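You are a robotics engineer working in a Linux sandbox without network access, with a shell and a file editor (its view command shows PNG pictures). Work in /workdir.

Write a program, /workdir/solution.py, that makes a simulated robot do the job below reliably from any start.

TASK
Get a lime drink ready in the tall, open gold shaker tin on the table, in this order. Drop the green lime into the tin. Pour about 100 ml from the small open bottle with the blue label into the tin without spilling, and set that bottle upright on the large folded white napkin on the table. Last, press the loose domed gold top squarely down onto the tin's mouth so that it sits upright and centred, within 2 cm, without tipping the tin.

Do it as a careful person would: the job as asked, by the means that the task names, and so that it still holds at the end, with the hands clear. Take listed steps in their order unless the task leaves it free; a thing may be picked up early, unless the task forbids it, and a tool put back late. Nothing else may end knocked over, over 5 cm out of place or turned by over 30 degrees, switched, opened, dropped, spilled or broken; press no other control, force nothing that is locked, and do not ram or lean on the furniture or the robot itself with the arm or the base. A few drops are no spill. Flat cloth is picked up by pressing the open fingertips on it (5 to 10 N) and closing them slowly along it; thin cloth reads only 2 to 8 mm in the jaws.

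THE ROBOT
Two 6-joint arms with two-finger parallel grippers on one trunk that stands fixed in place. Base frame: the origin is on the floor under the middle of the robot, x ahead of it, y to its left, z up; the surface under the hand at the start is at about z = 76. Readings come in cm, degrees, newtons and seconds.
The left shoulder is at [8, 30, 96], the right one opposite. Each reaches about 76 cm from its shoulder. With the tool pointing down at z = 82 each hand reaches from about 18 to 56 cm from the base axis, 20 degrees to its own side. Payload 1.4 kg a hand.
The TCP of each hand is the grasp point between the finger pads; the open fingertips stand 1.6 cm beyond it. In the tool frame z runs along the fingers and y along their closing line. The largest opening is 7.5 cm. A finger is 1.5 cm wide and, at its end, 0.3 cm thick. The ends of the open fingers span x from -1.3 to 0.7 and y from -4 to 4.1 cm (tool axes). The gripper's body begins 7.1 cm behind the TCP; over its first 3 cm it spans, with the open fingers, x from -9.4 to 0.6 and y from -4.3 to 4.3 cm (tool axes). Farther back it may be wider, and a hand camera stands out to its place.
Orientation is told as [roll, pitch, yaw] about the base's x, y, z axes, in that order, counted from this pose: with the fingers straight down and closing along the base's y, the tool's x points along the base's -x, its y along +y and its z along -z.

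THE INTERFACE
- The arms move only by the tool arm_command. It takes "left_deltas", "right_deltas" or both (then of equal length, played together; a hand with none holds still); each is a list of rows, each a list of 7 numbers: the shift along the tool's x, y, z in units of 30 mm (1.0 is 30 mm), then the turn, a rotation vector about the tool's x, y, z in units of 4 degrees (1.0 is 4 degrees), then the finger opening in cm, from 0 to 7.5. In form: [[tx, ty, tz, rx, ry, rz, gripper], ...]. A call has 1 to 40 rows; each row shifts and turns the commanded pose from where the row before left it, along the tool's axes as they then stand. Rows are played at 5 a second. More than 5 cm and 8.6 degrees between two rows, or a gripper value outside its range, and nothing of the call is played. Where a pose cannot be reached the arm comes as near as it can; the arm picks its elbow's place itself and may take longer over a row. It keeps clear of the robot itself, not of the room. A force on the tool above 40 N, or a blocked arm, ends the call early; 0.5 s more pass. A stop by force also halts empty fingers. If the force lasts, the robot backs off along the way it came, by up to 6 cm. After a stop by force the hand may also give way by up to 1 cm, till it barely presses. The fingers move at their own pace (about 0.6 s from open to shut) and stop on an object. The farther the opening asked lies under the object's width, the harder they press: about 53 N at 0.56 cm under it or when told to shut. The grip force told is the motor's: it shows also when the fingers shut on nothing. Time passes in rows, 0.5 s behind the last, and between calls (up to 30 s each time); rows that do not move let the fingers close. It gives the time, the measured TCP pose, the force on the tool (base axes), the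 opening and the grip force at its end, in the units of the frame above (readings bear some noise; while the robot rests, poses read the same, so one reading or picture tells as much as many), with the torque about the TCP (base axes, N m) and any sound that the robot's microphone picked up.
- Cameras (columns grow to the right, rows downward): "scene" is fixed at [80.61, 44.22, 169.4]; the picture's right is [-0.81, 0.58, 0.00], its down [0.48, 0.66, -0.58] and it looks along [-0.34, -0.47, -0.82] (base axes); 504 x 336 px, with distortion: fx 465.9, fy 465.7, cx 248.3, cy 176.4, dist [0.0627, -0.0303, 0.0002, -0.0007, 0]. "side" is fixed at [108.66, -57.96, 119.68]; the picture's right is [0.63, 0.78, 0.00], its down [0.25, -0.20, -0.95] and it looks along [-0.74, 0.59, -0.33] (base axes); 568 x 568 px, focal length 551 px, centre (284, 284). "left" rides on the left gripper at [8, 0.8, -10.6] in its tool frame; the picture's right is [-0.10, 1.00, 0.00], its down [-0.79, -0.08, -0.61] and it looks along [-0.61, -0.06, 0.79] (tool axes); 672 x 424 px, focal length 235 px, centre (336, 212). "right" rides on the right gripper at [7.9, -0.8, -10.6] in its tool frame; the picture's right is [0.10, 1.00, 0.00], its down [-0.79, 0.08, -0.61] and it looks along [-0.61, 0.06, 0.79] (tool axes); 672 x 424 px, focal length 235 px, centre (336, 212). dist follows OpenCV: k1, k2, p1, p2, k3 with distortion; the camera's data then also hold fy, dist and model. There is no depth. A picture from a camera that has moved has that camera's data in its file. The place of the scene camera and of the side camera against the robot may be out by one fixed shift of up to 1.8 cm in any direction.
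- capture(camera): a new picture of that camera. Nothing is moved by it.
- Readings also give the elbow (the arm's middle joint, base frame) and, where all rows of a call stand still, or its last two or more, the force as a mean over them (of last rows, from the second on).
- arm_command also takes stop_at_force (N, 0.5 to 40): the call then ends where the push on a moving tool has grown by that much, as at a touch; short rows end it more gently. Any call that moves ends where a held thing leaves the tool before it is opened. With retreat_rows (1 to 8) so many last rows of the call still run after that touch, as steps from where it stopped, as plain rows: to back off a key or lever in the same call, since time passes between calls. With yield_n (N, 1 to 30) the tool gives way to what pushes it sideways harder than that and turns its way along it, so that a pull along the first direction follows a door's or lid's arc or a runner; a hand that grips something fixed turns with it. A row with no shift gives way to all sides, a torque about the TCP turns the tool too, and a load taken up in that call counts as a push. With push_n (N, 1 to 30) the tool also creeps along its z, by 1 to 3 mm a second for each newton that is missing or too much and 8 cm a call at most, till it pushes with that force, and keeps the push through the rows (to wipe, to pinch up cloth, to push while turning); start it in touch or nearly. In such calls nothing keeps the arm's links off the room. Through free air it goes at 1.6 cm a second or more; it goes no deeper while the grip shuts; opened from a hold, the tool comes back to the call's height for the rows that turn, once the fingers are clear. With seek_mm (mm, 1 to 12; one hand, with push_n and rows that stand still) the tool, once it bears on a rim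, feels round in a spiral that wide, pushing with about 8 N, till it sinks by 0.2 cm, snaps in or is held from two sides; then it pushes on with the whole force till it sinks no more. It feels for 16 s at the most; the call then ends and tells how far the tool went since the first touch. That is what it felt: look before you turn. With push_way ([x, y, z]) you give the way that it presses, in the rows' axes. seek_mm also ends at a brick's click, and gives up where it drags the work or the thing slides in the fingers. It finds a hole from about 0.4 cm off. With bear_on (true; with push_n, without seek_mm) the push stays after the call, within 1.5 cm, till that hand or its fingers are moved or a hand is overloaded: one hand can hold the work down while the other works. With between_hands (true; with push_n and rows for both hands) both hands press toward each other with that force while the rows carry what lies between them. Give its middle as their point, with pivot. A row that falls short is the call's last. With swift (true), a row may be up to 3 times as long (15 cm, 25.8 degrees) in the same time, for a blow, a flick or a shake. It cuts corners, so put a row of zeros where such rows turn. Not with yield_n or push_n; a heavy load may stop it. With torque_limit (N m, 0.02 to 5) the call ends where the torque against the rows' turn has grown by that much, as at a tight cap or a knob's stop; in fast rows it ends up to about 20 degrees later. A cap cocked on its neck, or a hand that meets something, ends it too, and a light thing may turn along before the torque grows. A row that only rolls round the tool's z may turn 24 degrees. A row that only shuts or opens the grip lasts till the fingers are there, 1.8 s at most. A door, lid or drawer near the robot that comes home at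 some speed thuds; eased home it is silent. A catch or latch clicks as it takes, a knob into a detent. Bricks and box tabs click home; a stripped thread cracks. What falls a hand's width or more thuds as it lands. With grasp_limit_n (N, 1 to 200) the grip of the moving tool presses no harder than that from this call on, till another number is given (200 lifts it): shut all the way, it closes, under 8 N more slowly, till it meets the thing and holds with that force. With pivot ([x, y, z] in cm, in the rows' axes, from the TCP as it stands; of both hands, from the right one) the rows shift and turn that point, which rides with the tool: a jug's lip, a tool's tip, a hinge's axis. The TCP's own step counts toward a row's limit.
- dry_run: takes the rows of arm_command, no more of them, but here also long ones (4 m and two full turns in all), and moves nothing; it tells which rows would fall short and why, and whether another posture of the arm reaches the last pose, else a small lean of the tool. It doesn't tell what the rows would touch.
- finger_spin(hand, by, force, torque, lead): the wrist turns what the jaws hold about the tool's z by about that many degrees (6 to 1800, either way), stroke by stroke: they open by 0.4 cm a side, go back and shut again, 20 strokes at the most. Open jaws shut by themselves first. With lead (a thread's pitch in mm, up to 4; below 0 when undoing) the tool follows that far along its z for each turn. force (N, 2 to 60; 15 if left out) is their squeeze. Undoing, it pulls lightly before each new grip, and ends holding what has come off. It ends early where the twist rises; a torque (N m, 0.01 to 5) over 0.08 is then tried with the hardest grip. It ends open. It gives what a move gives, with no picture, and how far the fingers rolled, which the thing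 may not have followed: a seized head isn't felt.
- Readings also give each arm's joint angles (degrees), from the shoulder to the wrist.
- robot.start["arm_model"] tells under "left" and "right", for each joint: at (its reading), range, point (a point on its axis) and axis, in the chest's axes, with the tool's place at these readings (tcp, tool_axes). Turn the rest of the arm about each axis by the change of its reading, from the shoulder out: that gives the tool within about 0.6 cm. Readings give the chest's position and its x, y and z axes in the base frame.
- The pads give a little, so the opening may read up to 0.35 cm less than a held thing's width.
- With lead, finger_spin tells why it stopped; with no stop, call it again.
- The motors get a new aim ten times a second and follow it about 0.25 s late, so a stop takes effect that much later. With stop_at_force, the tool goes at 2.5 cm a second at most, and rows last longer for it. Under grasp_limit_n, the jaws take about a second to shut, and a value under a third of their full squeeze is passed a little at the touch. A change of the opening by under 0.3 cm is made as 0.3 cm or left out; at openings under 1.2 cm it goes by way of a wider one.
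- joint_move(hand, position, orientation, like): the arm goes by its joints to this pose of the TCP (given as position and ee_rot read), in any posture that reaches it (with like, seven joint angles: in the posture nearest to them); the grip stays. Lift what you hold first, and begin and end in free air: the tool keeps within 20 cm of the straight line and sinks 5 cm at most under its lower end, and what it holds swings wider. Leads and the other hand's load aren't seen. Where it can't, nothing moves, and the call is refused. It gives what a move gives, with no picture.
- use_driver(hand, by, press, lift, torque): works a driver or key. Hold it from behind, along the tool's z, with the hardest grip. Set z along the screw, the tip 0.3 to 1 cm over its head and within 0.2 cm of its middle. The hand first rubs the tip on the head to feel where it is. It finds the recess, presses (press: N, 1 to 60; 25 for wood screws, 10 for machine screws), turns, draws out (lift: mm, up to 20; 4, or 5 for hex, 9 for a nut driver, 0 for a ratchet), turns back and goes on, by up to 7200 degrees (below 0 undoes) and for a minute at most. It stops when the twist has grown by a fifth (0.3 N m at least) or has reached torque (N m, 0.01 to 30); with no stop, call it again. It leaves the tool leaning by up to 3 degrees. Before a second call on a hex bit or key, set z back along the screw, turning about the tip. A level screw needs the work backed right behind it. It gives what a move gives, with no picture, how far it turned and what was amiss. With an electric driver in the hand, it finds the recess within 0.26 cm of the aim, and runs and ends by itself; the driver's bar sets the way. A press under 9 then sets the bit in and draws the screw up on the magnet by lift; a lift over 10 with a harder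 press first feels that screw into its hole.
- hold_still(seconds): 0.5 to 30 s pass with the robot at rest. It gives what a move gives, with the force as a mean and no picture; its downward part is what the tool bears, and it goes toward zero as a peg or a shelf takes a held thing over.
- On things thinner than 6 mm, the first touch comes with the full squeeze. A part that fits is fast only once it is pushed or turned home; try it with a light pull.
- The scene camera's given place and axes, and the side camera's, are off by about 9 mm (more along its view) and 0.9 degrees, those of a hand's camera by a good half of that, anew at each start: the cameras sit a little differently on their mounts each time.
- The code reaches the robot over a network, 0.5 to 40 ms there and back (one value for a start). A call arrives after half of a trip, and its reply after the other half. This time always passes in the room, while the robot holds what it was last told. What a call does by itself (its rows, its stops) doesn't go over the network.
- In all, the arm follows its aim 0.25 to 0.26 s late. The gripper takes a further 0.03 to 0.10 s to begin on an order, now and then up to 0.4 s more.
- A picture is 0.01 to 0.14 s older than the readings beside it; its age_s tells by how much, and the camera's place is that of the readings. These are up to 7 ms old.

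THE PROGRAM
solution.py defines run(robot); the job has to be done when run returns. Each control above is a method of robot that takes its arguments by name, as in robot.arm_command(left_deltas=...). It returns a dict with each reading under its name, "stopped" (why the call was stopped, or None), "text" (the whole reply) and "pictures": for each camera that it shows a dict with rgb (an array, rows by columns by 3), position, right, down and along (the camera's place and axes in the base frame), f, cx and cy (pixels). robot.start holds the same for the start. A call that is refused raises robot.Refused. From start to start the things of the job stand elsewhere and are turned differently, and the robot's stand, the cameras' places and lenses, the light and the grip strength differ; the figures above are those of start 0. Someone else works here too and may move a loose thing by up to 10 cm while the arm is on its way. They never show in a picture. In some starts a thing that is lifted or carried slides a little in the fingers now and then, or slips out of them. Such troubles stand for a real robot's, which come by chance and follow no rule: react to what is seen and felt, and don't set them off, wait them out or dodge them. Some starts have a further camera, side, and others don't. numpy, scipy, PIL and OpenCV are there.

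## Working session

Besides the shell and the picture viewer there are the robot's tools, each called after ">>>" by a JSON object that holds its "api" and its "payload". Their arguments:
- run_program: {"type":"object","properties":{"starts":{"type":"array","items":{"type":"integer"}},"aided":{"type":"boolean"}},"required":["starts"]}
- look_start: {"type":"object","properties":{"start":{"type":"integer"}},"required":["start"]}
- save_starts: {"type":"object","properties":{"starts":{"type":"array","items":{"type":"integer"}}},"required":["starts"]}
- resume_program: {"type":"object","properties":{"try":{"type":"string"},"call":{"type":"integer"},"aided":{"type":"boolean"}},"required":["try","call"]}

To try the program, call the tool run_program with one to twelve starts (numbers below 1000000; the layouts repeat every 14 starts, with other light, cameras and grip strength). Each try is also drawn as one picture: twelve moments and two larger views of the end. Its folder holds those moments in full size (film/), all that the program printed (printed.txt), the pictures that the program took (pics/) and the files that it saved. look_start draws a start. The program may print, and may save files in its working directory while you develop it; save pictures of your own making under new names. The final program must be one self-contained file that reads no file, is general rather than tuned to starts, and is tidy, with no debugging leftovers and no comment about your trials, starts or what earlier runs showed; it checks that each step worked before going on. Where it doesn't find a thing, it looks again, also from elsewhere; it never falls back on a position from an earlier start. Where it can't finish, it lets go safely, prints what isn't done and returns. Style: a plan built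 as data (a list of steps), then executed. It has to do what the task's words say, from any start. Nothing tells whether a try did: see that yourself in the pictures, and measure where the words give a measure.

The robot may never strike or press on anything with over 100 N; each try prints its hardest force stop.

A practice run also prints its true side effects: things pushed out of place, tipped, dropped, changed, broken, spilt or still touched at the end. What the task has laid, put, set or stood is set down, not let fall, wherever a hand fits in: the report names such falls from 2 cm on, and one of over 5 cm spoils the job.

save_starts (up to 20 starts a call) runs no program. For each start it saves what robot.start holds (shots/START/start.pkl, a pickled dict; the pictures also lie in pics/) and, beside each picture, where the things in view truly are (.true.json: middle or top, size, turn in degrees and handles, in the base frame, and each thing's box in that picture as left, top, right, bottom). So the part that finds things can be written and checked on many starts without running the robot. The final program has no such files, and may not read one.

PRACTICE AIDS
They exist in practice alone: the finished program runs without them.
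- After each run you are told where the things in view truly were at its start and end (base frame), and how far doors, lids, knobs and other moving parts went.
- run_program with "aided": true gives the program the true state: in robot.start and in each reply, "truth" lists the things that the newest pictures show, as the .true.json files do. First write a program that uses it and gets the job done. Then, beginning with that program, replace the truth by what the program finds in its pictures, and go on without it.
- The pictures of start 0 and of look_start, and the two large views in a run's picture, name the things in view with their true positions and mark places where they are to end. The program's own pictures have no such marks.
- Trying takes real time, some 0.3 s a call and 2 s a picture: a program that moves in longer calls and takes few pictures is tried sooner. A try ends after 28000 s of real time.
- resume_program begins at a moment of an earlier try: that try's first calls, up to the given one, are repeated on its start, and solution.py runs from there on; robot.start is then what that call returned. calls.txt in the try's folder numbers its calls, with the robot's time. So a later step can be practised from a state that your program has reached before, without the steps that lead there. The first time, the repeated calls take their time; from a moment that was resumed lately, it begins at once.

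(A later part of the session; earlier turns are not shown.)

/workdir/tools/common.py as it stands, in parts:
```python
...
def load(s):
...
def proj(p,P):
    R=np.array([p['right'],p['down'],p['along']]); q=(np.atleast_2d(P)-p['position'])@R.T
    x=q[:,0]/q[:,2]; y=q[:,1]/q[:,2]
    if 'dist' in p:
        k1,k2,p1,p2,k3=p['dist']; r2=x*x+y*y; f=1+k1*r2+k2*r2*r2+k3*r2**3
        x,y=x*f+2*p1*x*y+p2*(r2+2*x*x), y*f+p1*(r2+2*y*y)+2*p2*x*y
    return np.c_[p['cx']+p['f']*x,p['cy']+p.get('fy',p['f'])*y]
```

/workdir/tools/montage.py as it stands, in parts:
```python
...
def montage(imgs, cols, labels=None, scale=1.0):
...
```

```bash
cd /workdir && cat dev/lib0.py dev/vis0.py tools/common.py tools/montage.py
```

```text
import numpy as np, cv2, pickle, time
from scipy.spatial.transform import Rotation as Rot
np.set_printoptions(precision=2, suppress=True, linewidth=160)
DOWN=np.diag([-1.,1.,-1.])
UP=np.array([0,0,1.])
def rv(v): return cv2.Rodrigues(np.asarray(v,float))[0]
def lg(R): return Rot.from_matrix(R).as_rotvec()
def rx(a): return rv([np.radians(a),0,0])
def ry(a): return rv([0,np.radians(a),0])
def rz(a): return rv([0,0,np.radians(a)])
def aim(az,dip,roll=0): return rz(az)@ry(dip-90)@DOWN@rz(roll)
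def read_pose(r,h): return Rot.from_euler('xyz',r[h+'_ee_rot'],degrees=True).as_matrix()@DOWN, np.array(r[h+'_position'],float)
class Kin:
    def __init__(s,start,h):
        m=start['arm_model'][h]; idx=[0,1,3,4,5,6]
        c=np.array(start['chest position'])
        s.at=np.array(m['at'])[idx]; s.rng=np.array(m['range'])[idx]
        s.pt=np.array(m['point'])[idx]+c; s.ax=np.array(m['axis'])[idx]; s.ax/=np.linalg.norm(s.ax,axis=1)[:,None]
        U,_,V=np.linalg.svd(np.array(m['tool_axes']).T); s.R0=U@V; s.p0=np.array(m['tcp'])+c
        s.sg=np.sign(s.ax[0,2])
    def chain(s,q):
        R=np.eye(3); t=np.zeros(3); A=[]; P=[]
        for a,p,d in zip(s.ax,s.pt,np.radians(q-s.at)):
            A.append(R@a); P.append(R@p+t)
            Q=rv(a*d); t=t+R@(p-Q@p); R=R@Q
        return R@s.R0,R@s.p0+t,np.array(A),np.array(P)
    def fk(s,q): return s.chain(np.asarray(q,float))[:2]
    def ik(s,R,p):
        W=p-16.6*R[:,2]-4.42*R[:,0]; B=s.pt[0]
        a=np.arctan2(W[1]-B[1],W[0]-B[0]); e=np.array([np.cos(a),np.sin(a),0]); n=np.array([-e[1],e[0],0])
        z=R[:,2]; b=np.arcsin(z@n); d=(z-(z@n)*n)/np.cos(b)
        v=W-7.4*d-np.array([B[0],B[1],s.pt[1,2]])-2*e
        r,hh=v@e,v[2]; L1,L2=26.4,25.23
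        c=(r*r+hh*hh-L1*L1-L2*L2)/(2*L1*L2)
        if abs(c)>1: return None
        bend=np.arccos(c); j2=np.arctan2(r,hh)-np.arctan2(L2*np.sin(bend),L1+L2*np.cos(bend))
        j2=np.degrees(j2); j3=np.degrees(bend)+13.76
        j4=(np.degrees(np.arctan2(d@e,d[2]))-j2-j3+180)%360-180
        x0=np.cross(n,d); y0=np.cross(z,x0); ro=np.degrees(np.arctan2(R[:,0]@y0,R[:,0]@x0))
        return np.array([s.sg*np.degrees(a),j2,j3,j4,90-s.sg*np.degrees(b),s.sg*ro])
    def margin(s,q): return -99 if q is None else min((q-s.rng[:,0]).min(),(s.rng[:,1]-q).min(),q[2]-25)
def joints(r,h): return np.array(r[h+'_joint angles'])[[0,1,3,4,5,6]]
class Bot:
    def __init__(s,robot):
        s.robot=robot; s.r=robot.start; s.K={h:Kin(robot.start,h) for h in('left','right')} if 'arm_model' in robot.start else pickle.loads(KINS)
        s.cmd={h:read_pose(s.r,h) for h in s.K}; s.grip={h:7.5 for h in s.K}; s.log=[]
    def rows(s,h,poses,step=3.,turn=6.):
        out=[]; R,p=s.cmd[h]
        for R1,p1 in poses:
            w=lg(R.T@R1); n=int(max(1,np.ceil(np.linalg.norm(p1-p)/step),np.ceil(np.degrees(np.linalg.norm(w))/turn)))
            for k in range(n):
                out.append([*(R.T@(p1-p)/(n-k)/3),*(np.degrees(w)/n/4),s.grip[h]])
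                p=p+(p1-p)/(n-k); R=R@rv(w/n)
        s.cmd[h]=(R,p); return [[float(x) for x in r] for r in out]
    def go(s,paths,step=3.,turn=6.,**kw):
        rows={h:s.rows(h,p,step,turn) for h,p in paths.items()}; n=max(map(len,rows.values()))
        for h in rows: rows[h]+=[[0]*6+[s.grip[h]]]*(n-len(rows[h]))
        for i in range(0,n,40):
            s.r=s.robot.arm_command(**{h+'_deltas':r[i:i+40] for h,r in rows.items()},**kw)
            if s.r['stopped']:
                print('stopped',s.r['stopped'])
                for h in rows: s.cmd[h]=read_pose(s.r,h)
                break
        return s.r
    def jpath(s,h,q1):
        q0=s.K[h].ik(*s.cmd[h]); n=int(np.ceil(np.abs(q1-q0).max()/4))+1
        return [s.K[h].fk(q0+(q1-q0)*t) for t in np.linspace(0,1,n+1)[1:]]
    def settle(s,h,R,p,n=2,**kw):
        for _ in range(n):
            Rm,pm=read_pose(s.r,h); Rc,pc=s.cmd[h]
            s.go({h:[(R@Rm.T@Rc,pc+p-pm)]},**kw)
    def snap(s,cam,tag=''):
        c=s.robot.capture(camera=cam); p=dict(c['pictures'][cam])
        s.log.append(dict(cam=cam,tag=tag,pic=p,truth=c.get('truth'),r={k:v for k,v in s.r.items() if k not in('pictures','text')}))
        return p
    def truth(s,n):
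        return [t for t in s.r['truth'] if t['name']==n][0]
    def save(s):
        pickle.dump(dict(start={k:v for k,v in s.robot.start.items()},log=s.log),open('log.pkl','wb'))
from lib0 import *
from scipy.optimize import least_squares
from scipy.ndimage import map_coordinates
TH=np.linspace(0,2*np.pi,64,endpoint=False)
def rings(prof): return np.concatenate([np.c_[r*np.cos(TH),r*np.sin(TH),np.full(len(TH),z)] for r,z in prof])
def ellipsoid(a,b,c):
    t=np.linspace(0.05,np.pi-0.05,25); P=rings(zip(np.sin(t),np.cos(t))); return P*[a,b,c]+[0,0,c]
def box(a,h): return np.array([[x*a,y*a,z] for x in(-1,1) for y in(-1,1) for z in(0,h)],float)
PROF={'tin':[[(2.95,0),(3.06,0.15),(3.1,0.8),(4.15,13.9),(4.17,14.1),(4.13,14.2)]],
 'top':[[(4.0,0),(4.0,0.9)],[(4.24,0.9),(4.26,1.1),(4.08,2.2),(3.76,3.25),(3.15,4.35),(2.55,5.15),(2.0,5.7)],[(2.25,5.7),(2.25,8.65),(2.05,9.0),(1.2,9.26),(0.1,9.33)]],
 'bottle':[[(2.5,0),(2.7,0.3),(2.7,9.5),(2.5,10.5),(1.35,12.9)],[(1.3,12.9),(1.3,16.2)]]}
SHAPE={k:[rings(p) for p in v] for k,v in PROF.items()}
SHAPE['lime']=[ellipsoid(2.9,2.4,2.3)]; SHAPE['napkin']=[box(8.2,0.35)]
NAME={'tin':'cocktail shaker','top':'shaker top','lime':'lime','napkin':'folded napkin','bottle':'soda water bottle'}
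def cam_pose(p):
    U,_,V=np.linalg.svd(np.array([p['right'],p['down'],p['along']]).T); return U@V,np.array(p['position'],float)
def project(p,Q):
    x=Q[:,0]/Q[:,2]; y=Q[:,1]/Q[:,2]
    if 'dist' in p:
        k1,k2,p1,p2,k3=p['dist']; r2=x*x+y*y; f=1+k1*r2+k2*r2*r2+k3*r2**3
        x,y=x*f+2*p1*x*y+p2*(r2+2*x*x), y*f+p1*(r2+2*y*y)+2*p2*x*y
    return np.c_[p['cx']-0.5+p['f']*x,p['cy']-0.5+p.get('fy',p['f'])*y]
def outline(p,parts,R,t,step=3.):
    """R,t: object->camera. returns object points, pixels, normals, polygons"""
    polys=[];res=[]
    for P in parts:
        Q=P@R.T+t
        if Q[:,2].min()<1.5: return None
        uv=project(p,Q); i=cv2.convexHull(uv.astype(np.float32),returnPoints=False)[:,0]; j=np.roll(i,-1)
        d=uv[j]-uv[i]; L=np.linalg.norm(d,axis=1)+1e-9; cs=np.r_[0,np.cumsum(L)]
        s=np.arange(0,cs[-1],max(step,cs[-1]/150)); k=np.searchsorted(cs,s,'right')-1; f=(s-cs[k])/L[k]
        f=f*Q[i[k],2]/(f*Q[i[k],2]+(1-f)*Q[j[k],2])
        X=P[i[k]]*(1-f[:,None])+P[j[k]]*f[:,None]; n=np.c_[d[k,1],-d[k,0]]/L[k,None]
        u=project(p,X@R.T+t)
        if ((u-uv[i].mean(0))*n).sum()<0: n=-n
        polys.append(uv[i].astype(np.float32)); res.append((X,u,n))
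    out=[]
    for a,(X,u,n) in enumerate(res):
        keep=np.ones(len(u),bool)
        for b_,poly in enumerate(polys):
            if b_!=a: keep&=~inside(poly,u+n*1.0,0.5)
        out.append((X[keep],u[keep],n[keep]))
    return (*[np.concatenate(x) for x in zip(*out)],polys)
def inside(poly,u,m=0.):
    d=np.roll(poly,-1,0)-poly; n=np.c_[d[:,1],-d[:,0]]; L=np.linalg.norm(n,axis=1); ok=L>1e-6; n=n[ok]/L[ok,None]; poly=poly[ok]
    if ((poly-poly.mean(0))*n).sum()<0: n=-n
    return (u@n.T-(poly*n).sum(1)).max(1)<m
def channels(rgb):
    f=cv2.GaussianBlur(rgb.astype(np.float32),(0,0),0.7); R,G,B=f[...,0],f[...,1],f[...,2]; S=R+G+B+30
    gold=np.clip(((R+G)/2-B)/S/0.12,0,1); gr=np.clip((G-R)/S/0.03+0.5,0,1)
    return {'tin':gold*(1-gr),'top':gold*(1-gr),'lime':gold*gr,'napkin':G/120,'f':f}
def edges(ch,u,n,reach):
    s=np.arange(-reach-2,reach+2.01,0.5); pts=u[:,None]+n[:,None]*s[None,:,None]
    v=map_coordinates(ch,[pts[...,1],pts[...,0]],order=1,cval=np.nan)
    g=v[:,:-4]-v[:,4:]; ss=s[2:-2]; g=np.nan_to_num(g)
    k=np.clip((g*np.exp(-0.5*(ss/reach)**2)).argmax(1),1,len(ss)-2); a=np.arange(len(u))
    y0,y1,y2=g[a,k-1],g[a,k],g[a,k+1]; off=np.clip(0.5*(y0-y2)/np.minimum(y0-2*y1+y2,-1e-6),-1,1)
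    return ss[k]+0.5*off,y1
def refine(f,u,n):
    s=np.arange(-3,3.01,0.25); pts=u[:,None]+n[:,None]*s[None,:,None]
    v=np.stack([map_coordinates(f[...,c],[pts[...,1],pts[...,0]],order=1,mode='nearest') for c in range(3)],-1)
    d=v[:,2:5].mean(1)-v[:,-5:-2].mean(1); a=((v-v[:,-5:-2].mean(1)[:,None])*d[:,None]).sum(2)/((d*d).sum(1)[:,None]+1e-6)
    return np.clip(a[:,4:-4],0,1).sum(1)*0.25-2.125, np.linalg.norm(d,axis=1)
def grip_mask(rgb):
    m=np.zeros(rgb.shape[:2],np.uint8)
    for poly in([(278,180),(292,190),(292,330),(160,330),(165,280),(230,235)],[(392,175),(415,170),(470,235),(575,290),(575,340),(380,340)],[(160,290),(570,290),(570,424),(160,424)]):
        cv2.fillPoly(m,[np.array(poly)],1)
    return m>0
def world_objs(truth):
    o={}
    for k,nm in NAME.items():
        for t in truth:
            if t['name']==nm: o[k]=(rz(t['yaw']),np.array([*t['centre'][:2],76.]))
    return o
def correspond(p,ch,objs,Rc,pc,reach,kinds=('tin','top','lime','napkin')):
    ol={k:outline(p,SHAPE[k],Rc.T@R,Rc.T@(t-pc)) for k,(R,t) in objs.items()}; out=[]
    gm=grip_mask(p['rgb']) if p['rgb'].shape[0]==424 else np.zeros(p['rgb'].shape[:2],bool); H,W=gm.shape
    for k in kinds:
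        if k not in ol or ol[k] is None: continue
        X,u,n,_=ol[k]; ok=(u[:,0]>3)&(u[:,0]<W-4)&(u[:,1]>3)&(u[:,1]<H-4)
        ok[ok]&=~gm[u[ok,1].astype(int),u[ok,0].astype(int)]
        for k2,o in ol.items():
            if k2 not in(k,'napkin') and o is not None:
                for poly in o[3]: ok&=~inside(poly,u,2.5)
        X,u,n=X[ok],u[ok],n[ok]
        if len(u)<5: continue
        d,g=edges(ch[k],u,n,reach); ok=g>(0.25 if k!='napkin' else 0.1); u=u+n*d[:,None]
        if reach<=4:
            d,c=refine(ch['f'],u,n); u=u+n*d[:,None]; ok&=c>20
        out.append((k,X[ok],u[ok],n[ok]))
    return out
def fit_cam(p,objs):
    ch=channels(p['rgb']); R0,p0=cam_pose(p); x=np.zeros(6)
    best=None
    for reach in(25,25,16,10,6,4,3,3):
        Rc,pc=R0@rv(x[:3]),p0+x[3:]; C=correspond(p,ch,objs,Rc,pc,reach,('tin','top','lime') if reach>10 else('tin','top','lime','napkin'))
        if not C: return None
        X=np.concatenate([X@objs[k][0].T+objs[k][1] for k,X,_,_ in C]); u=np.concatenate([c[2] for c in C]); n=np.concatenate([c[3] for c in C])
        def res(x): return np.r_[((project(p,(X-p0-x[3:])@(R0@rv(x[:3])))-u)*n).sum(1),x[:3]*5,x[3:]*(3 if reach>10 else 0.2)]
        s=least_squares(res,x,loss='cauchy',f_scale=max(0.5,reach/5)); x=s.x
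    return R0@rv(x[:3]),p0+x[3:],C,s.fun[:-6]
def draw(p,objs,Rc,pc,sc=1):
    im=cv2.resize(p['rgb'][:,:,::-1].copy(),None,fx=sc,fy=sc,interpolation=cv2.INTER_CUBIC)
    for k,(R,t) in objs.items():
        o=outline(p,SHAPE[k],Rc.T@R,Rc.T@(t-pc),2.)
        if o is not None:
            for u in o[1]: cv2.circle(im,tuple(np.round((u+0.5)*sc-0.5).astype(int).tolist()),0 if sc<3 else 1,(0,0,255),-1)
    return im
import json,glob,pickle,numpy as np,cv2
np.set_printoptions(precision=2, suppress=True, linewidth=160)
def load(s):
    d=pickle.load(open(f'shots/{s}/start.pkl','rb'))
    things={}; boxes={}
    for f in sorted(glob.glob(f'shots/{s}/pics/*.true.json')):
        j=json.load(open(f)); cam=f.split('_')[-1].split('.')[0]
        for t in j['things']:
            things[t['name']]=t
            if 'box' in t: boxes[cam,t['name']]=t['box']
    return d,things,boxes
def proj(p,P):
    R=np.array([p['right'],p['down'],p['along']]); q=(np.atleast_2d(P)-p['position'])@R.T
    x=q[:,0]/q[:,2]; y=q[:,1]/q[:,2]
    if 'dist' in p:
        k1,k2,p1,p2,k3=p['dist']; r2=x*x+y*y; f=1+k1*r2+k2*r2*r2+k3*r2**3
        x,y=x*f+2*p1*x*y+p2*(r2+2*x*x), y*f+p1*(r2+2*y*y)+2*p2*x*y
    return np.c_[p['cx']+p['f']*x,p['cy']+p.get('fy',p['f'])*y]
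import sys, cv2, numpy as np
def montage(imgs, cols, labels=None, scale=1.0):
    imgs=[cv2.resize(i,None,fx=scale,fy=scale,interpolation=cv2.INTER_AREA if scale<1 else cv2.INTER_CUBIC) for i in imgs]
    h=max(i.shape[0] for i in imgs); w=max(i.shape[1] for i in imgs)
    rows=(len(imgs)+cols-1)//cols
    M=np.zeros((rows*h,cols*w,3),np.uint8)
    for k,i in enumerate(imgs):
        r,c=divmod(k,cols); M[r*h:r*h+i.shape[0],c*w:c*w+i.shape[1]]=i
        if labels: cv2.putText(M,str(labels[k]),(c*w+4,r*h+16),0,0.55,(0,255,255),2)
    return M
if __name__=='__main__':
    out=sys.argv[1]; cols=int(sys.argv[2]); sc=float(sys.argv[3]); fs=sys.argv[4:]
    cv2.imwrite(out,montage([cv2.imread(f) for f in fs],cols,[f.replace('pics/','').replace('.png','')[-22:] for f in fs],sc))
```

```bash
cd /workdir && cat dev/exp2.py; cat dev/t8.py; ls runs/*; cat runs/005_start8/printed.txt | head -60
```

```text
CAL={'left':(np.array([0.25,-0.36,0.77,-4.3,2.25,-0.12]),np.array([-1.69,-0.32,0.46])),'right':(np.array([0.55,-0.34,0.31,0.71,2.2,0.12]),np.array([0.15,0.04,0.21]))}
KP=np.array([80,80,80,10,10,10.])
def run(robot):
    b=Bot(robot); load=[0,np.zeros(3)]; bias=np.zeros(6)
    def tq(h,q):
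        R,p,A,P=b.K[h].chain(q); c=p+R@load[1]
        return np.array([np.cross(c-P[j],[0,0,-1.])@A[j]/100 for j in range(6)])
    def qof(h,R,p):
        q=b.K[h].ik(R,p-CAL[h][1]); assert q is not None
        if b.K[h].margin(q)<2: print('margin',q)
        return q-CAL[h][0]
    def nom(h,R,p):
        q=qof(h,R,p)
        return b.K[h].fk(q-np.degrees(tq(h,q)*load[0]/KP)+bias if h=='right' else q)
    def rep(tag,want=None):
        q=joints(b.r,'right'); qc=b.K['right'].ik(*b.cmd['right'])
        print(tag,round(b.r['time_s'],1),'q',q,'sag',q-qc,'tq',tq('right',q)*10,'F',b.r['right_ft_force'],'err',None if want is None else q-qof('right',*want))
    def look(h,cam,tgt,roll=0):
        v=np.array(tgt,float)-cam; az=np.degrees(np.arctan2(v[1],v[0])); dip=np.degrees(np.arctan2(-v[2],np.hypot(*v[:2])))
        R=aim(az,dip+18,roll); return R,cam-R@[8,0,-10.6]
    b.go({h:[(b.cmd[h][0],b.cmd[h][1]+[0,0,11.5])] for h in b.K})
    home=np.array([20,0,80,85,90,0.])
    b.go({h:b.jpath(h,home) for h in b.K}); b.snap('left','survey'); b.snap('right','survey')
    bo=np.array(b.truth('soda water bottle')['centre']); tin=np.array(b.truth('cocktail shaker')['centre'])
    h='right'; az=25; dip=20; R=aim(az,dip); g=np.array([bo[0],bo[1],84.4]); f=rz(az)@[1,0,0]
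    b.go({h:b.jpath(h,qof(h,R,g-f*6+[0,0,14]))}); rep('pre')
    b.go({h:[nom(h,R,g-f*6+[0,0,1])]}); b.snap(h,'pre'); rep('pre')
    b.go({h:[nom(h,R,g)]},step=1.5); b.settle(h,*nom(h,R,g)); b.snap(h,'at'); rep('at')
    b.grip[h]=0; b.go({h:[b.cmd[h]]*4}); b.snap(h,'held')
    Rg,pg=R,g; pb=Rg.T@(np.array([bo[0],bo[1],76])-pg); load[:]=[3.5,Rg.T@[0,0,-2.5]]
    b.go({h:[nom(h,R,g+[0,0,1]),nom(h,R,g+[0,0,10])]},step=1.5); b.snap(h,'lift'); print(b.truth('soda water bottle'),b.r[h+'_grip_width']); rep('lift',(R,g+[0,0,10]))
    az2=22; d=rz(az2)@[0,1,0]; ax=np.cross(UP,d)
    def pour(th):
        Q=rv(ax*np.radians(th)); R=Q@aim(az2,dip); k=np.clip((62-th)/62,0,1)
        lip=np.array([tin[0],tin[1],96.0])-d*(1.0+9*k*k)+[0,0,8*k]
        return R,lip-Q@(d*1.2+[0,0,16.2])-R@pb
    b.go({h:[nom(h,*pour(0))]}); rep('p0',pour(0))
    b.go({'left':b.jpath('left',qof('left',*look('left',np.array([35,24,106.]),[tin[0],tin[1],94])))})
    b.snap(h,'p0'); b.snap('left','p0')
    b.go({h:[nom(h,*pour(t)) for t in range(4,57,4)]}); rep(56,pour(56))
    th=56
    for t in (60,64,68,72,76,80,82,84):
        bias+=0.7*(qof(h,*pour(th))-joints(b.r,h))
        b.go({h:[nom(h,*pour(x)) for x in np.arange(th+1,t+.1,1)]}); th=t; rep(t,pour(t))
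        b.snap(h,f'p{t}a'); b.snap('left',f'p{t}a'); b.r=robot.hold_still(seconds=3); b.snap(h,f'p{t}'); b.snap('side',f'p{t}'); rep(t,pour(t))
        print([ (k,b.r[k]) for k in b.r if 'sound' in k or 'hear' in k],b.truth('soda water bottle')['centre'],b.truth('soda water bottle')['tilt'],b.truth('cocktail shaker')['centre'])
    b.go({h:[nom(h,*pour(t)) for t in range(84,-1,-4)]}); b.snap(h,'after'); b.snap('left','after'); b.snap('side','after'); rep('after',pour(0))
    b.save(); print(b.truth('soda water bottle'),b.truth('cocktail shaker'))
import sys; sys.path[:0]=['/workdir/dev','/workdir/tools']
from vis0 import *; from montage import montage
from common import load
def billboard(p,Rc,pc,t,half=3.6,H=17,sc=50):
    v=t-pc; v[2]=0; v/=np.linalg.norm(v); side=np.cross(v,UP)
    uu,zz=np.meshgrid(np.arange(-half,half,1/sc),np.arange(H,-1.2,-1/sc)); P=t+uu[...,None]*side+zz[...,None]*UP
    u=project(p,(P.reshape(-1,3)-pc)@Rc).reshape(*uu.shape,2).astype(np.float32)
    im=cv2.remap(p['rgb'][:,:,::-1],u[...,0],u[...,1],cv2.INTER_CUBIC)
    for z in range(0,17): cv2.line(im,(0,int((H-z)*sc)),(10,int((H-z)*sc)),(0,255,255),1); cv2.putText(im,str(z),(11,int((H-z)*sc)+4),0,0.35,(0,255,255))
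    return im
if __name__=='__main__':
    ims=[]
    D=pickle.load(open('runs/005_start8/log.pkl','rb')); L=D['log']; objs=world_objs(D['start']['truth'])
    def add(p,objs,Rc,pc):
        im=billboard(p,Rc,pc,objs['bottle'][1].copy()); o=outline(p,SHAPE['bottle'],Rc.T,Rc.T@(objs['bottle'][1]-pc),1)
        t=objs['bottle'][1]; v=t-pc; v[2]=0; v/=np.linalg.norm(v); side=np.cross(v,UP)
        for X in o[0][::3]:
            r=X+t-pc; Y=pc+r*((t-pc)@v)/(r@v)-t; cv2.circle(im,(int((Y@side+3.6)*50),int((17-Y[2])*50)),1,(0,0,255),-1)
        print(pc-t); ims.append(im)
    for i in(2,3):
        Rc,pc,C,r=fit_cam(L[i]['pic'],objs); add(L[i]['pic'],objs,Rc,pc)
    for s in(10,1,12):
        d,T,B=load(s); objs=world_objs(T.values()); p=d['pictures']['side']; Rc,pc,C,r=fit_cam(p,objs); add(p,objs,Rc,pc)
    cv2.imwrite('out/m1.png',montage(ims,5))
runs/002_start0:
calls.txt
film
film.png
pics
printed.txt
solution.py

runs/003_start10:
calls.txt
film
film.png
log.pkl
pics
printed.txt
solution.py

runs/003_start4:
calls.txt
film
film.png
log.pkl
pics
printed.txt
solution.py

runs/003_start7:
calls.txt
film
film.png
log.pkl
pics
printed.txt
solution.py

runs/003_start8:
calls.txt
film
film.png
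log.pkl
pics
printed.txt
solution.py

runs/004_start8:
calls.txt
film
film.png
pics
printed.txt
solution.py

runs/005_start8:
calls.txt
film
film.png
log.pkl
pics
printed.txt
solution.py
pre 9.4 q [ 15.  -33.1 153.8 -10.8  79.1  -3.2] sag [ 0.17  0.25 -0.33  0.39  0.34  0.24] tq [ 0.    3.06  4.5   2.09  0.1  -0.01] F [-0.7, 2.1, 1.5] err None
pre 10.9 q [ 14.5   8.8 171.7 -71.2  78.5  -3.5] sag [-0.33  0.47 -0.43 -0.33 -0.26 -0.06] tq [ 0.    3.08  2.68  2.1   0.1  -0.  ] F [0.0, 0.2, 4.7] err None
at 13.9 q [ 17.3  19.7 158.7 -68.4  81.3  -2.5] sag [ 0.12 -0.67  0.    0.83  0.29 -0.17] tq [ 0.    3.65  2.76  2.09  0.08 -0.  ] F [-1.8, -0.8, 1.6] err None
{'name': 'soda water bottle', 'centre': [41.9, -16.5, 93.7], 'size': [5.4, 5.4, 16.2], 'yaw': 48.0, 'tilt': 0, 'foot_top_z': [85.6, 101.8]} 5.26
lift 18.0 q [ 17.1  -8.8 151.4 -32.9  80.9  -2.4] sag [-0.09  1.71  1.37  3.31  0.09  0.21] tq [ 0.    3.66  4.06  2.1   0.08 -0.01] F [-2.6, -0.3, -6.4] err [-0.08  0.85  0.25 -0.88 -0.07  0.22]
p0 19.9 q [ 26.9  23.1 108.1 -22.9  92.4   1.3] sag [-0.11  0.65  1.22  3.72 -0.66 -0.5 ] tq [ 0.    5.42  4.39  2.15 -0.02 -0.01] F [-8.9, -5.1, -3.7] err [-0.11 -0.65  0.02 -0.47 -0.63 -0.49]
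56 26.3 q [ 41.3  36.7 107.3 -41.5 123.3 -49.2] sag [-0.21  0.38  1.08  3.79 -1.19  1.51] tq [ 0.    5.28  3.71  1.78 -0.3   0.55] F [0.6, -0.5, -1.2] err [-0.23 -0.89  0.05  0.33 -0.58  0.39]
60 27.6 q [ 41.8  38.5 107.3 -43.7 125.2 -54. ] sag [-0.14  0.4   0.96  4.38 -0.76  1.52] tq [ 0.    5.25  3.6   1.73 -0.3   0.58] F [1.2, 0.5, -2.8] err [ 0.01 -0.24 -0.1   0.73  0.21  0.07]
60 31.1 q [ 41.9  38.5 107.3 -43.9 125.2 -54. ] sag [-0.04  0.4   0.96  4.18 -0.76  1.52] tq [ 0.    5.25  3.61  1.73 -0.3   0.58] F [-1.5, -2.1, -1.8] err [ 0.11 -0.24 -0.1   0.53  0.21  0.07]
[] [55.1, -2.7, 93.0] 61 [52.0, 5.0, 83.1]
64 32.5 q [ 42.   39.6 107.3 -46.8 125.9 -58.6] sag [-0.04  0.53  0.77  3.93 -0.79  1.6 ] tq [ 0.    5.25  3.57  1.73 -0.26  0.6 ] F [-1.3, -0.7, -1.5] err [ 0.02  0.06 -0.21 -0.06 -0.02  0.06]
64 36.1 q [ 42.   39.6 107.3 -46.8 125.9 -58.6] sag [-0.04  0.53  0.77  3.93 -0.79  1.6 ] tq [ 0.    5.25  3.57  1.73 -0.26  0.6 ] F [-1.2, -1.5, -1.6] err [ 0.02  0.06 -0.21 -0.06 -0.02  0.06]
[] [55.2, -2.7, 93.2] 65 [52.0, 5.0, 83.1]
68 37.4 q [ 42.   40.1 107.3 -48.6 126.6 -63.4] sag [-0.19  0.62  0.58  4.05 -0.87  1.56] tq [ 0.    5.24  3.54  1.72 -0.23  0.62] F [-1.1, -1.3, -2.1] err [-0.14  0.11 -0.24  0.13 -0.15 -0.06]
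68 41.0 q [ 42.   40.1 107.3 -48.6 126.6 -63.4] sag [-0.19  0.62  0.58  4.05 -0.87  1.56] tq [ 0.    5.24  3.54  1.72 -0.23  0.62] F [-0.8, -1.6, -1.2] err [-0.14  0.11 -0.24  0.13 -0.15 -0.06]
[] [55.4, -3.0, 93.6] 69 [52.0, 5.0, 83.1]
72 42.4 q [ 42.1  40.4 107.3 -50.6 126.9 -68. ] sag [-0.34  0.51  0.38  4.23 -1.32  1.7 ] tq [ 0.    5.25  3.53  1.72 -0.19  0.64] F [0.3, -0.8, -2.2] err [-0.19 -0.08 -0.27  0.24 -0.57  0.08]
72 45.9 q [ 42.1  40.4 107.4 -50.6 126.9 -68. ] sag [-0.34  0.51  0.48  4.23 -1.32  1.7 ] tq [ 0.    5.24  3.53  1.72 -0.19  0.64] F [0.1, -0.2, -1.2] err [-0.19 -0.08 -0.17  0.24 -0.57  0.08]
[] [55.5, -3.0, 94.3] 72 [52.0, 5.0, 83.1]
76 47.3 q [ 42.5  41.1 107.4 -53.5 128.3 -73. ] sag [-0.22  0.63  0.33  3.68 -0.83  1.6 ] tq [ 0.    5.22  3.48  1.69 -0.14  0.65] F [1.5, -0.2, -1.8] err [ 0.06  0.1  -0.19 -0.45  0.23 -0.1 ]
76 50.8 q [ 42.5  41.1 107.4 -53.5 128.3 -73. ] sag [-0.22  0.63  0.33  3.68 -0.83  1.6 ] tq [ 0.    5.22  3.48  1.69 -0.14  0.65] F [1.3, -0.3, -1.0] err [ 0.06  0.1  -0.19 -0.45  0.23 -0.1 ]
[] [55.4, -3.1, 94.9] 77 [52.0, 5.0, 83.1]
80 52.2 q [ 42.6  41.5 107.4 -55.4 128.7 -78. ] sag [-0.2   0.54  0.19  3.74 -0.66  1.42] tq [ 0.    5.21  3.46  1.68 -0.1   0.66] F [0.8, -0.2, -1.2] err [ 0.03 -0.06 -0.19 -0.06  0.15 -0.23]
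80 55.7 q [ 42.6  41.5 107.5 -55.4 128.7 -78. ] sag [-0.2   0.54  0.29  3.74 -0.66  1.42] tq [ 0.    5.21  3.46  1.68 -0.1   0.66] F [-0.5, -0.9, -1.7] err [ 0.03 -0.06 -0.09 -0.06  0.15 -0.23]
[] [55.4, -3.1, 95.5] 81 [52.0, 5.0, 83.1]
82 56.7 q [ 42.6  41.7 107.5 -56.5 128.9 -80.1] sag [-0.25  0.4   0.22  3.76 -0.5   1.62] tq [ 0.    5.2   3.45  1.68 -0.08  0.67] F [-0.6, -0.9, -1.0] err [-0.03 -0.15 -0.09  0.01  0.15  0.13]
82 60.2 q [ 42.7  41.8 107.5 -56.5 128.9 -80.1] sag [-0.15  0.5   0.22  3.76 -0.5   1.62] tq [ 0.    5.2   3.44  1.68 -0.08  0.67] F [-0.2, -1.6, -0.5] err [ 0.07 -0.05 -0.09  0.01  0.15  0.13]
[] [55.4, -3.1, 95.7] 83 [52.0, 5.0, 83.1]
84 61.2 q [ 42.7  42.1 107.7 -58.3 129.2 -83. ] sag [-0.16  0.47  0.37  3.14 -0.21  1.28] tq [ 0.    5.19  3.42  1.67 -0.04  0.67] F [-2.2, -3.6, 1.0] err [ 0.01 -0.05  0.12 -0.61  0.29 -0.31]
84 64.7 q [ 42.6  42.1 107.7 -58.3 129.1 -83. ] sag [-0.26  0.47  0.37  3.14 -0.31  1.28] tq [ 0.    5.19  3.42  1.67 -0.04  0.67] F [-0.9, -1.6, -0.9] err [-0.09 -0.05  0.12 -0.61  0.19 -0.31]
[] [55.3, -3.2, 96.1] 85 [52.0, 5.0, 83.1]
after 69.7 q [ 27.4  25.2 108.1 -24.2  93.8   1.4] sag [ 0.21  2.01  0.5   2.88  0.34 -0.16] tq [ 0.    5.45  4.32  2.13 -0.03 -0.  ] F [2.7, 1.4, -4.1] err [ 0.39  1.45  0.02 -1.77  0.77 -0.39]
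{'name': 'soda water bottle', 'centre': [56.3, -5.0, 95.0], 'size': [5.4, 5.4, 16.2], 'yaw': 45.0, 'tilt': 1, 'foot_top_z': [86.8, 103.2]} {'name': 'cocktail shaker', 'centre': [51.9, 5.1, 83.1], 'size': [8.4, 8.2, 14.2], 'yaw': -92.0, 'tilt': 0, 'foot_top_z': [76.0, 90.2]}
```

View /workdir/runs/005_start8/film.png

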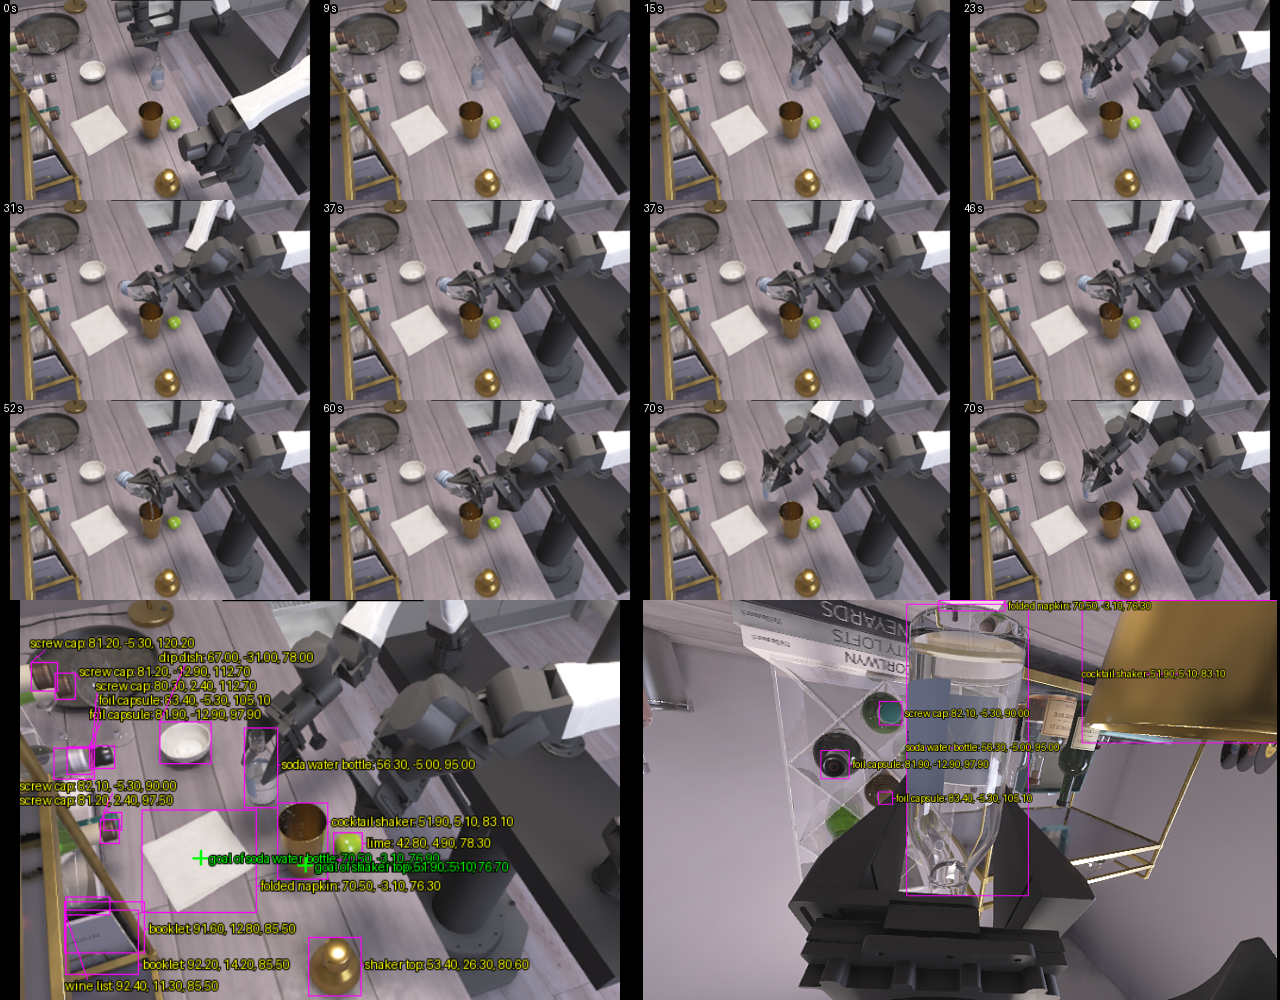

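```bash
cd /workdir && python3 - <<'E'
import sys; sys.path[:0]=['tools']
from common import *
for s in range(20):
    d,T,B=load(s)
    p=d['pictures']['right']; l=d['pictures']['left']
    print(s,[k for k in p if k not in('rgb','position','right','down','along')], p['f'],l['f'],p['cx'],p['cy'],p['rgb'].shape,d['chest position'],d['arm_model']['right']['point'][0], d['arm_model']['right']['range'] if s==0 else '')
print([k for k in d])
E
cat > tools/build.py <<'E'
"""build.py [final] extra.py ... : concatenates src/*.py (+ extras) into solution.py"""
import sys,glob,re
args=sys.argv[1:]; final='final' in args; out='solution.py'
for a in args:
    if a.startswith('out='): out=a[4:]
upto=[a[5:] for a in args if a.startswith('upto=')]
files=[f for f in sorted(glob.glob('/workdir/src/*.py')) if not upto or f.split('/')[-1][0]<=upto[0]]+[a for a in args if a.endswith('.py') and not a.startswith('out=')]
text='\n\n\n'.join(open(f).read().strip('\n') for f in files)+'\n'
if final:
    text=re.sub(r'(?ms)^[ ]*#DBG<.*?#DBG>\n','',text)
    text=''.join(l for l in text.splitlines(True) if not l.rstrip().endswith('#DBG'))
    text=re.sub(r'\n{4,}','\n\n\n',text).rstrip('\n')+'\n'
open('/workdir/'+out,'w').write(text); print(out,len(text.splitlines()),'lines')
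E
cat > dev/exp3.py <<'E'
def run(robot):
    np.set_printoptions(precision=2, suppress=True, linewidth=160)
    r=robot.dry_run(right_deltas=[[0,0,-2,0,0,0,7.5]]); print({k:v for k,v in r.items() if k!='truth'})
    r=robot.arm_command(right_deltas=[[0,0,-1,0,0,0,7.5]]*3); print(r['text'])
    r=robot.dry_run(right_deltas=[[0,0,-20,0,0,0,7.5]]); print({k:v for k,v in r.items() if k!='truth'})
    r=robot.arm_command(left_deltas=[[1,0,0,0,0,0,7.5]]*2+[[0,0,0.5,0,0,0,7.5]]*10,stop_at_force=8); print(r['text'])
    r=robot.arm_command(left_deltas=[[0,0,0,0,0,0,7.5]]*3); print(r['text'])
    r=robot.arm_command(left_deltas=[[0,0,-1,0,0,0,7.5]]*3); print(r['text'])
    r=robot.joint_move(hand='left',position=r['left_position'],orientation=r['left_ee_rot']); print(r['text'])
    r=robot.joint_move(hand='left',position=[36,30,90],orientation=[0,0,0]); print(r['text'])
    r=robot.arm_command(left_deltas=[[0,0,-1,0,0,0,7.5]]); print(r['text'])
E
python3 tools/build.py dev/exp3.py
```

```text
0 ['f', 'cx', 'cy', 'age_s'] 234.8 234.8 336.0 212.0 (424, 672, 3) [-0.01, 0.0, 96.0] [6.0, -30.0, -4.09] [[-148.0, 173.0], [-88.0, 118.0], [0.0, 0.0], [2.0, 175.0], [-88.0, 88.0], [2.0, 178.0], [-118.0, 118.0]]
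1 ['f', 'cx', 'cy', 'age_s'] 234.8 234.8 336.0 212.0 (424, 672, 3) [0.01, 0.0, 96.0] [6.0, -30.0, -4.09] 
2 ['f', 'cx', 'cy', 'age_s'] 234.8 234.8 336.0 212.0 (424, 672, 3) [-0.01, 0.02, 96.01] [6.0, -30.0, -4.09] 
3 ['f', 'cx', 'cy', 'age_s'] 234.8 234.8 336.0 212.0 (424, 672, 3) [0.01, -0.01, 96.01] [6.0, -30.0, -4.09] 
4 ['f', 'cx', 'cy', 'age_s'] 234.8 234.8 336.0 212.0 (424, 672, 3) [-0.02, 0.01, 96.01] [6.0, -30.0, -4.09] 
5 ['f', 'cx', 'cy', 'age_s'] 234.8 234.8 336.0 212.0 (424, 672, 3) [-0.0, 0.01, 96.0] [6.0, -30.0, -4.09] 
6 ['f', 'cx', 'cy', 'age_s'] 234.8 234.8 336.0 212.0 (424, 672, 3) [0.02, 0.03, 96.01] [6.0, -30.0, -4.09] 
7 ['f', 'cx', 'cy', 'age_s'] 234.8 234.8 336.0 212.0 (424, 672, 3) [0.01, 0.01, 96.0] [6.0, -30.0, -4.09] 
8 ['f', 'cx', 'cy', 'age_s'] 234.8 234.8 336.0 212.0 (424, 672, 3) [0.01, 0.0, 96.0] [6.0, -30.0, -4.09] 
9 ['f', 'cx', 'cy', 'age_s'] 234.8 234.8 336.0 212.0 (424, 672, 3) [-0.0, 0.0, 95.99] [6.0, -30.0, -4.09] 
10 ['f', 'cx', 'cy', 'age_s'] 234.8 234.8 336.0 212.0 (424, 672, 3) [0.0, 0.0, 96.0] [6.0, -30.0, -4.09] 
11 ['f', 'cx', 'cy', 'age_s'] 234.8 234.8 336.0 212.0 (424, 672, 3) [-0.0, 0.0, 95.99] [6.0, -30.0, -4.09] 
12 ['f', 'cx', 'cy', 'age_s'] 234.8 234.8 336.0 212.0 (424, 672, 3) [0.01, 0.0, 95.99] [6.0, -30.0, -4.09] 
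13 ['f', 'cx', 'cy', 'age_s'] 234.8 234.8 336.0 212.0 (424, 672, 3) [0.01, -0.0, 96.02] [6.0, -30.0, -4.09] 
14 ['f', 'cx', 'cy', 'age_s'] 234.8 234.8 336.0 212.0 (424, 672, 3) [0.0, 0.01, 96.0] [6.0, -30.0, -4.09] 
15 ['f', 'cx', 'cy', 'age_s'] 234.8 234.8 336.0 212.0 (424, 672, 3) [-0.0, -0.01, 96.01] [6.0, -30.0, -4.09] 
16 ['f', 'cx', 'cy', 'age_s'] 234.8 234.8 336.0 212.0 (424, 672, 3) [0.01, 0.02, 95.99] [6.0, -30.0, -4.09] 
17 ['f', 'cx', 'cy', 'age_s'] 234.8 234.8 336.0 212.0 (424, 672, 3) [0.0, 0.01, 95.99] [6.0, -30.0, -4.09] 
18 ['f', 'cx', 'cy', 'age_s'] 234.8 234.8 336.0 212.0 (424, 672, 3) [-0.01, 0.0, 95.99] [6.0, -30.0, -4.09] 
19 ['f', 'cx', 'cy', 'age_s'] 234.8 234.8 336.0 212.0 (424, 672, 3) [0.0, 0.0, 95.99] [6.0, -30.0, -4.09] 
['stopped', 'text', 'time_s', 'left_position', 'left_ee_rot', 'left_ft_force', 'left_wrist_torque', 'left_grip_width', 'left_finger_force', 'left_joint angles', 'left_elbow', 'right_position', 'right_ee_rot', 'right_ft_force', 'right_wrist_torque', 'right_grip_width', 'right_finger_force', 'right_joint angles', 'right_elbow', 'chest position', 'chest axes', 'pictures', 'arm_model']
solution.py 242 lines
```

>>> {"api": "run_program", "payload": {"starts": [8], "aided": true}}

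```text
start 8: the program ran to its end; ended at 7 s after 9 calls; force stops 0; side effects: none; picture: runs/006_start8/film.png
truly, at the start (base frame, cm): lime middle [42.8, 4.9, 78.3], turned 28.0 degrees; cocktail shaker middle [52.0, 5.0, 83.1], turned -90.0 degrees; soda water bottle middle [42.1, -16.6, 84.1], turned 48.0 degrees; folded napkin middle [70.5, -3.1, 76.3], turned -164.0 degrees; shaker top middle [53.4, 26.3, 80.6], turned -127.0 degrees; dip dish middle [67.0, -31.0, 78.0], turned -90.0 degrees; record brush middle [69.0, 35.0, 77.1], turned -98.0 degrees; tumbler middle [68.0, -46.0, 80.6], turned -90.0 degrees; coaster middle [69.0, 49.0, 76.3], turned -80.0 degrees; wine glass middle [81.0, -41.0, 86.2], turned -90.0 degrees; coaster middle [69.0, 61.0, 76.3], turned -90.0 degrees
truly, at the end (base frame, cm): lime middle [42.8, 4.9, 78.3], turned 28.0 degrees; cocktail shaker middle [52.0, 5.0, 83.1], turned -90.0 degrees; soda water bottle middle [42.1, -16.6, 84.1], turned 48.0 degrees; folded napkin middle [70.5, -3.1, 76.3], turned -164.0 degrees; shaker top middle [53.4, 26.3, 80.6], turned -127.0 degrees; dip dish middle [67.0, -31.0, 78.0], turned -90.0 degrees; record brush middle [69.0, 35.0, 77.1], turned -98.0 degrees; tumbler middle [68.0, -46.0, 80.6], turned -90.0 degrees; coaster middle [69.0, 49.0, 76.3], turned -80.0 degrees; wine glass middle [81.0, -41.0, 86.2], turned -90.0 degrees
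2]
right_ee_rot: [0.4, 0.7, 0.0]
right_ft_force: [0.8, -0.1, 0.0]
right_wrist_torque: [0.01, 0.01, -0.02]
right_grip_width: 7.49
right_finger_force: 0.0
right_joint angles: [-0.2, 24.4, 0.0, 77.7, 78.7, 89.6, -0.2]
right_elbow: [18.9, -30.0, 120.01]
left joints allow a turn about the tool's z of: [120.0, -120.0]
chest position: [0.01, 0.0, 96.0]
chest axes: [[1.0, 0.0, 0.0], [0.0, 1.0, 0.0], [0.0, 0.0, 1.0]]
time_s: 5.2
left_position: [39.51, 30.23, 97.98]
left_ee_rot: [0.5, 1.3, -0.2]
left_ft_force: [1.0, 0.9, -0.5]
left_wrist_torque: [-0.01, 0.0, 0.01]
left_grip_width: 7.49
left_finger_force: 0.1
left_joint angles: [-0.1, 25.4, 0.0, 73.7, 82.2, 90.5, -0.3]
left_elbow: [19.3, 30.01, 119.91]
right_position: [39.42, -30.05, 96.82]
right_ee_rot: [0.4, 0.7, 0.0]
right_ft_force: [-0.5, 0.1, 0.6]
right_wrist_torque: [0.0, 0.05, -0.03]
right_grip_width: 7.49
right_finger_force: 0.1
right_joint angles: [-0.2, 24.4, 0.0, 77.7, 78.7, 89.6, -0.2]
right_elbow: [18.9, -30.0, 120.01]
chest position: [0.01, 0.0, 96.0]
chest axes: [[1.0, 0.0, 0.0], [0.0, 1.0, 0.0], [0.0, 0.0, 1.0]]
time_s: 6.2
left_position: [36.2, 30.14, 89.86]
left_ee_rot: [0.3, 0.3, -0.2]
left_ft_force: [6.0, -0.3, 0.9]
left_wrist_torque: [0.06, 0.1, 0.02]
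left_grip_width: 7.49
left_finger_force: 0.1
left_joint angles: [-0.1, 18.8, 0.0, 101.4, 60.1, 90.3, -0.3]
left_elbow: [16.51, 30.0, 121.01]
right_position: [39.42, -30.04, 96.82]
right_ee_rot: [0.4, 0.7, 0.0]
right_ft_force: [-0.5, -1.5, 0.0]
right_wrist_torque: [-0.02, -0.01, -0.03]
right_grip_width: 7.49
right_finger_force: 0.1
right_joint angles: [-0.2, 24.4, 0.0, 77.7, 78.7, 89.6, -0.2]
right_elbow: [18.89, -29.99, 120.09]
chest position: [0.01, 0.0, 96.0]
chest axes: [[1.0, 0.0, 0.0], [0.0, 1.0, 0.0], [0.0, 0.0, 1.0]]
time_s: 6.9
left_position: [35.81, 30.13, 92.67]
left_ee_rot: [0.3, 0.8, -0.2]
left_ft_force: [-1.1, 1.1, -2.5]
left_wrist_torque: [0.04, -0.08, 0.0]
left_grip_width: 7.49
left_finger_force: 0.0
left_joint angles: [-0.1, 17.0, 0.0, 97.3, 66.5, 90.3, -0.3]
left_elbow: [15.7, 30.0, 121.21]
right_position: [39.42, -30.05, 96.82]
right_ee_rot: [0.4, 0.7, 0.0]
right_ft_force: [-0.3, 0.4, 0.3]
right_wrist_torque: [-0.02, 0.01, -0.01]
right_grip_width: 7.49
right_finger_force: 0.0
right_joint angles: [-0.2, 24.4, 0.0, 77.7, 78.7, 89.6, -0.2]
right_elbow: [18.91, -30.01, 120.0]
left joints allow a turn about the tool's z of: [120.0, -120.0]
chest position: [0.01, 0.0, 96.0]
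chest axes: [[1.0, 0.0, 0.0], [0.0, 1.0, 0.0], [0.0, 0.0, 1.0]]
```

```bash
cd /workdir && cat runs/006_start8/printed.txt | grep -v -E '^(right_(ee|ft|wr|gr|fi|jo|el)|chest|left_(wr|gr|fi|el))' | cut -c1-700
```

```text
{'stopped': None, 'text': 'every row is in reach', 'every row is in reach': '', 'pictures': {}}
time_s: 1.2
left_position: [39.35, 30.32, 89.36]
left_ee_rot: [0.5, 0.8, -0.1]
left_ft_force: [0.0, 0.4, 0.7]
left_joint angles: [-0.3, 26.2, 0.0, 92.1, 62.4, 90.5, -0.3]
right_position: [39.39, -30.08, 96.82]
right joints allow a turn about the tool's z of: [120.0, -120.0]
{'stopped': None, 'text': 'right hand would fall short: row 1 (row 1: joint 4 at its end (1 is at the shoulder); short by 56.4 cm and 0.0 degrees; no clear posture reaches the last pose from here)', 'right hand would fall short': 'row 1 (row 1: joint 4 at its end (1 is at the shoulder); short by 56.4 cm and 0.0 degrees; no clear posture reaches the last pose from here)', 'pictures': {}}
time_s: 2.2
left_position: [38.86, 30.29, 89.23]
left_ee_rot: [0.5, 1.0, -0.1]
left_ft_force: [-2.1, 0.4, -1.0]
left_joint angles: [-0.2, 25.5, 0.0, 93.6, 62.0, 90.5, -0.3]
right_position: [39.42, -30.05, 96.81]
left joints allow a turn about the tool's z of: [120.0, -120.0]
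stopped in row 1 (left hand): the force on the tool changed by as much as was asked; the commanded pose now lies on the row's line, as far along as the tool got
time_s: 3.3
left_position: [38.88, 30.3, 89.25]
left_ee_rot: [0.5, 1.0, -0.1]
left_ft_force: [-1.9, -0.2, -0.2]
left_mean force: [-2.5, 0.1, -1.03]
left_joint angles: [-0.3, 25.5, 0.0, 93.5, 62.0, 90.5, -0.3]
right_position: [39.42, -30.05, 96.82]
right_mean force: [0.2, -0.32, 0.07]
left joints allow a turn about the tool's z of: [120.0, -120.0]
time_s: 4.4
left_position: [39.48, 30.19, 98.0]
left_ee_rot: [0.5, 1.4, -0.2]
left_ft_force: [-2.5, 0.6, -2.7]
left_joint angles: [-0.1, 25.4, 0.0, 73.7, 82.3, 90.5, -0.3]
right_position: [39.42, -30.05, 96.82]
left joints allow a turn about the tool's z of: [120.0, -120.0]
time_s: 5.2
left_position: [39.51, 30.23, 97.98]
left_ee_rot: [0.5, 1.3, -0.2]
left_ft_force: [1.0, 0.9, -0.5]
left_joint angles: [-0.1, 25.4, 0.0, 73.7, 82.2, 90.5, -0.3]
right_position: [39.42, -30.05, 96.82]
time_s: 6.2
left_position: [36.2, 30.14, 89.86]
left_ee_rot: [0.3, 0.3, -0.2]
left_ft_force: [6.0, -0.3, 0.9]
left_joint angles: [-0.1, 18.8, 0.0, 101.4, 60.1, 90.3, -0.3]
right_position: [39.42, -30.04, 96.82]
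time_s: 6.9
left_position: [35.81, 30.13, 92.67]
left_ee_rot: [0.3, 0.8, -0.2]
left_ft_force: [-1.1, 1.1, -2.5]
left_joint angles: [-0.1, 17.0, 0.0, 97.3, 66.5, 90.3, -0.3]
right_position: [39.42, -30.05, 96.82]
left joints allow a turn about the tool's z of: [120.0, -120.0]
```

```bash
cd /workdir && python3 - <<'E'
import sys; sys.path[:0]=['tools']
from common import *; from montage import montage
ims=[]
for s in range(20):
    d,T,B=load(s)
    if 'side' in d['pictures'] and len(ims)<4:
        p=d['pictures']['side']; im=p['rgb'][:,:,::-1].copy()
        for x in (14,):
            for z in (88,92):
                P=np.array([[x,y,z] for y in np.arange(-40,41,4.)])
                for u in proj(p,P): cv2.circle(im,(int(u[0]),int(u[1])),1,(0,0,255),-1)
        ims.append(im); print(s,p['position'])
cv2.imwrite('out/m1.png',montage(ims,2))
E
```

```text
0 [108.66 -57.96 119.68]
1 [  13.39 -112.12  139.44]
2 [ -29.54 -130.29  162.49]
3 [ 83.85  82.43 113.62]
```

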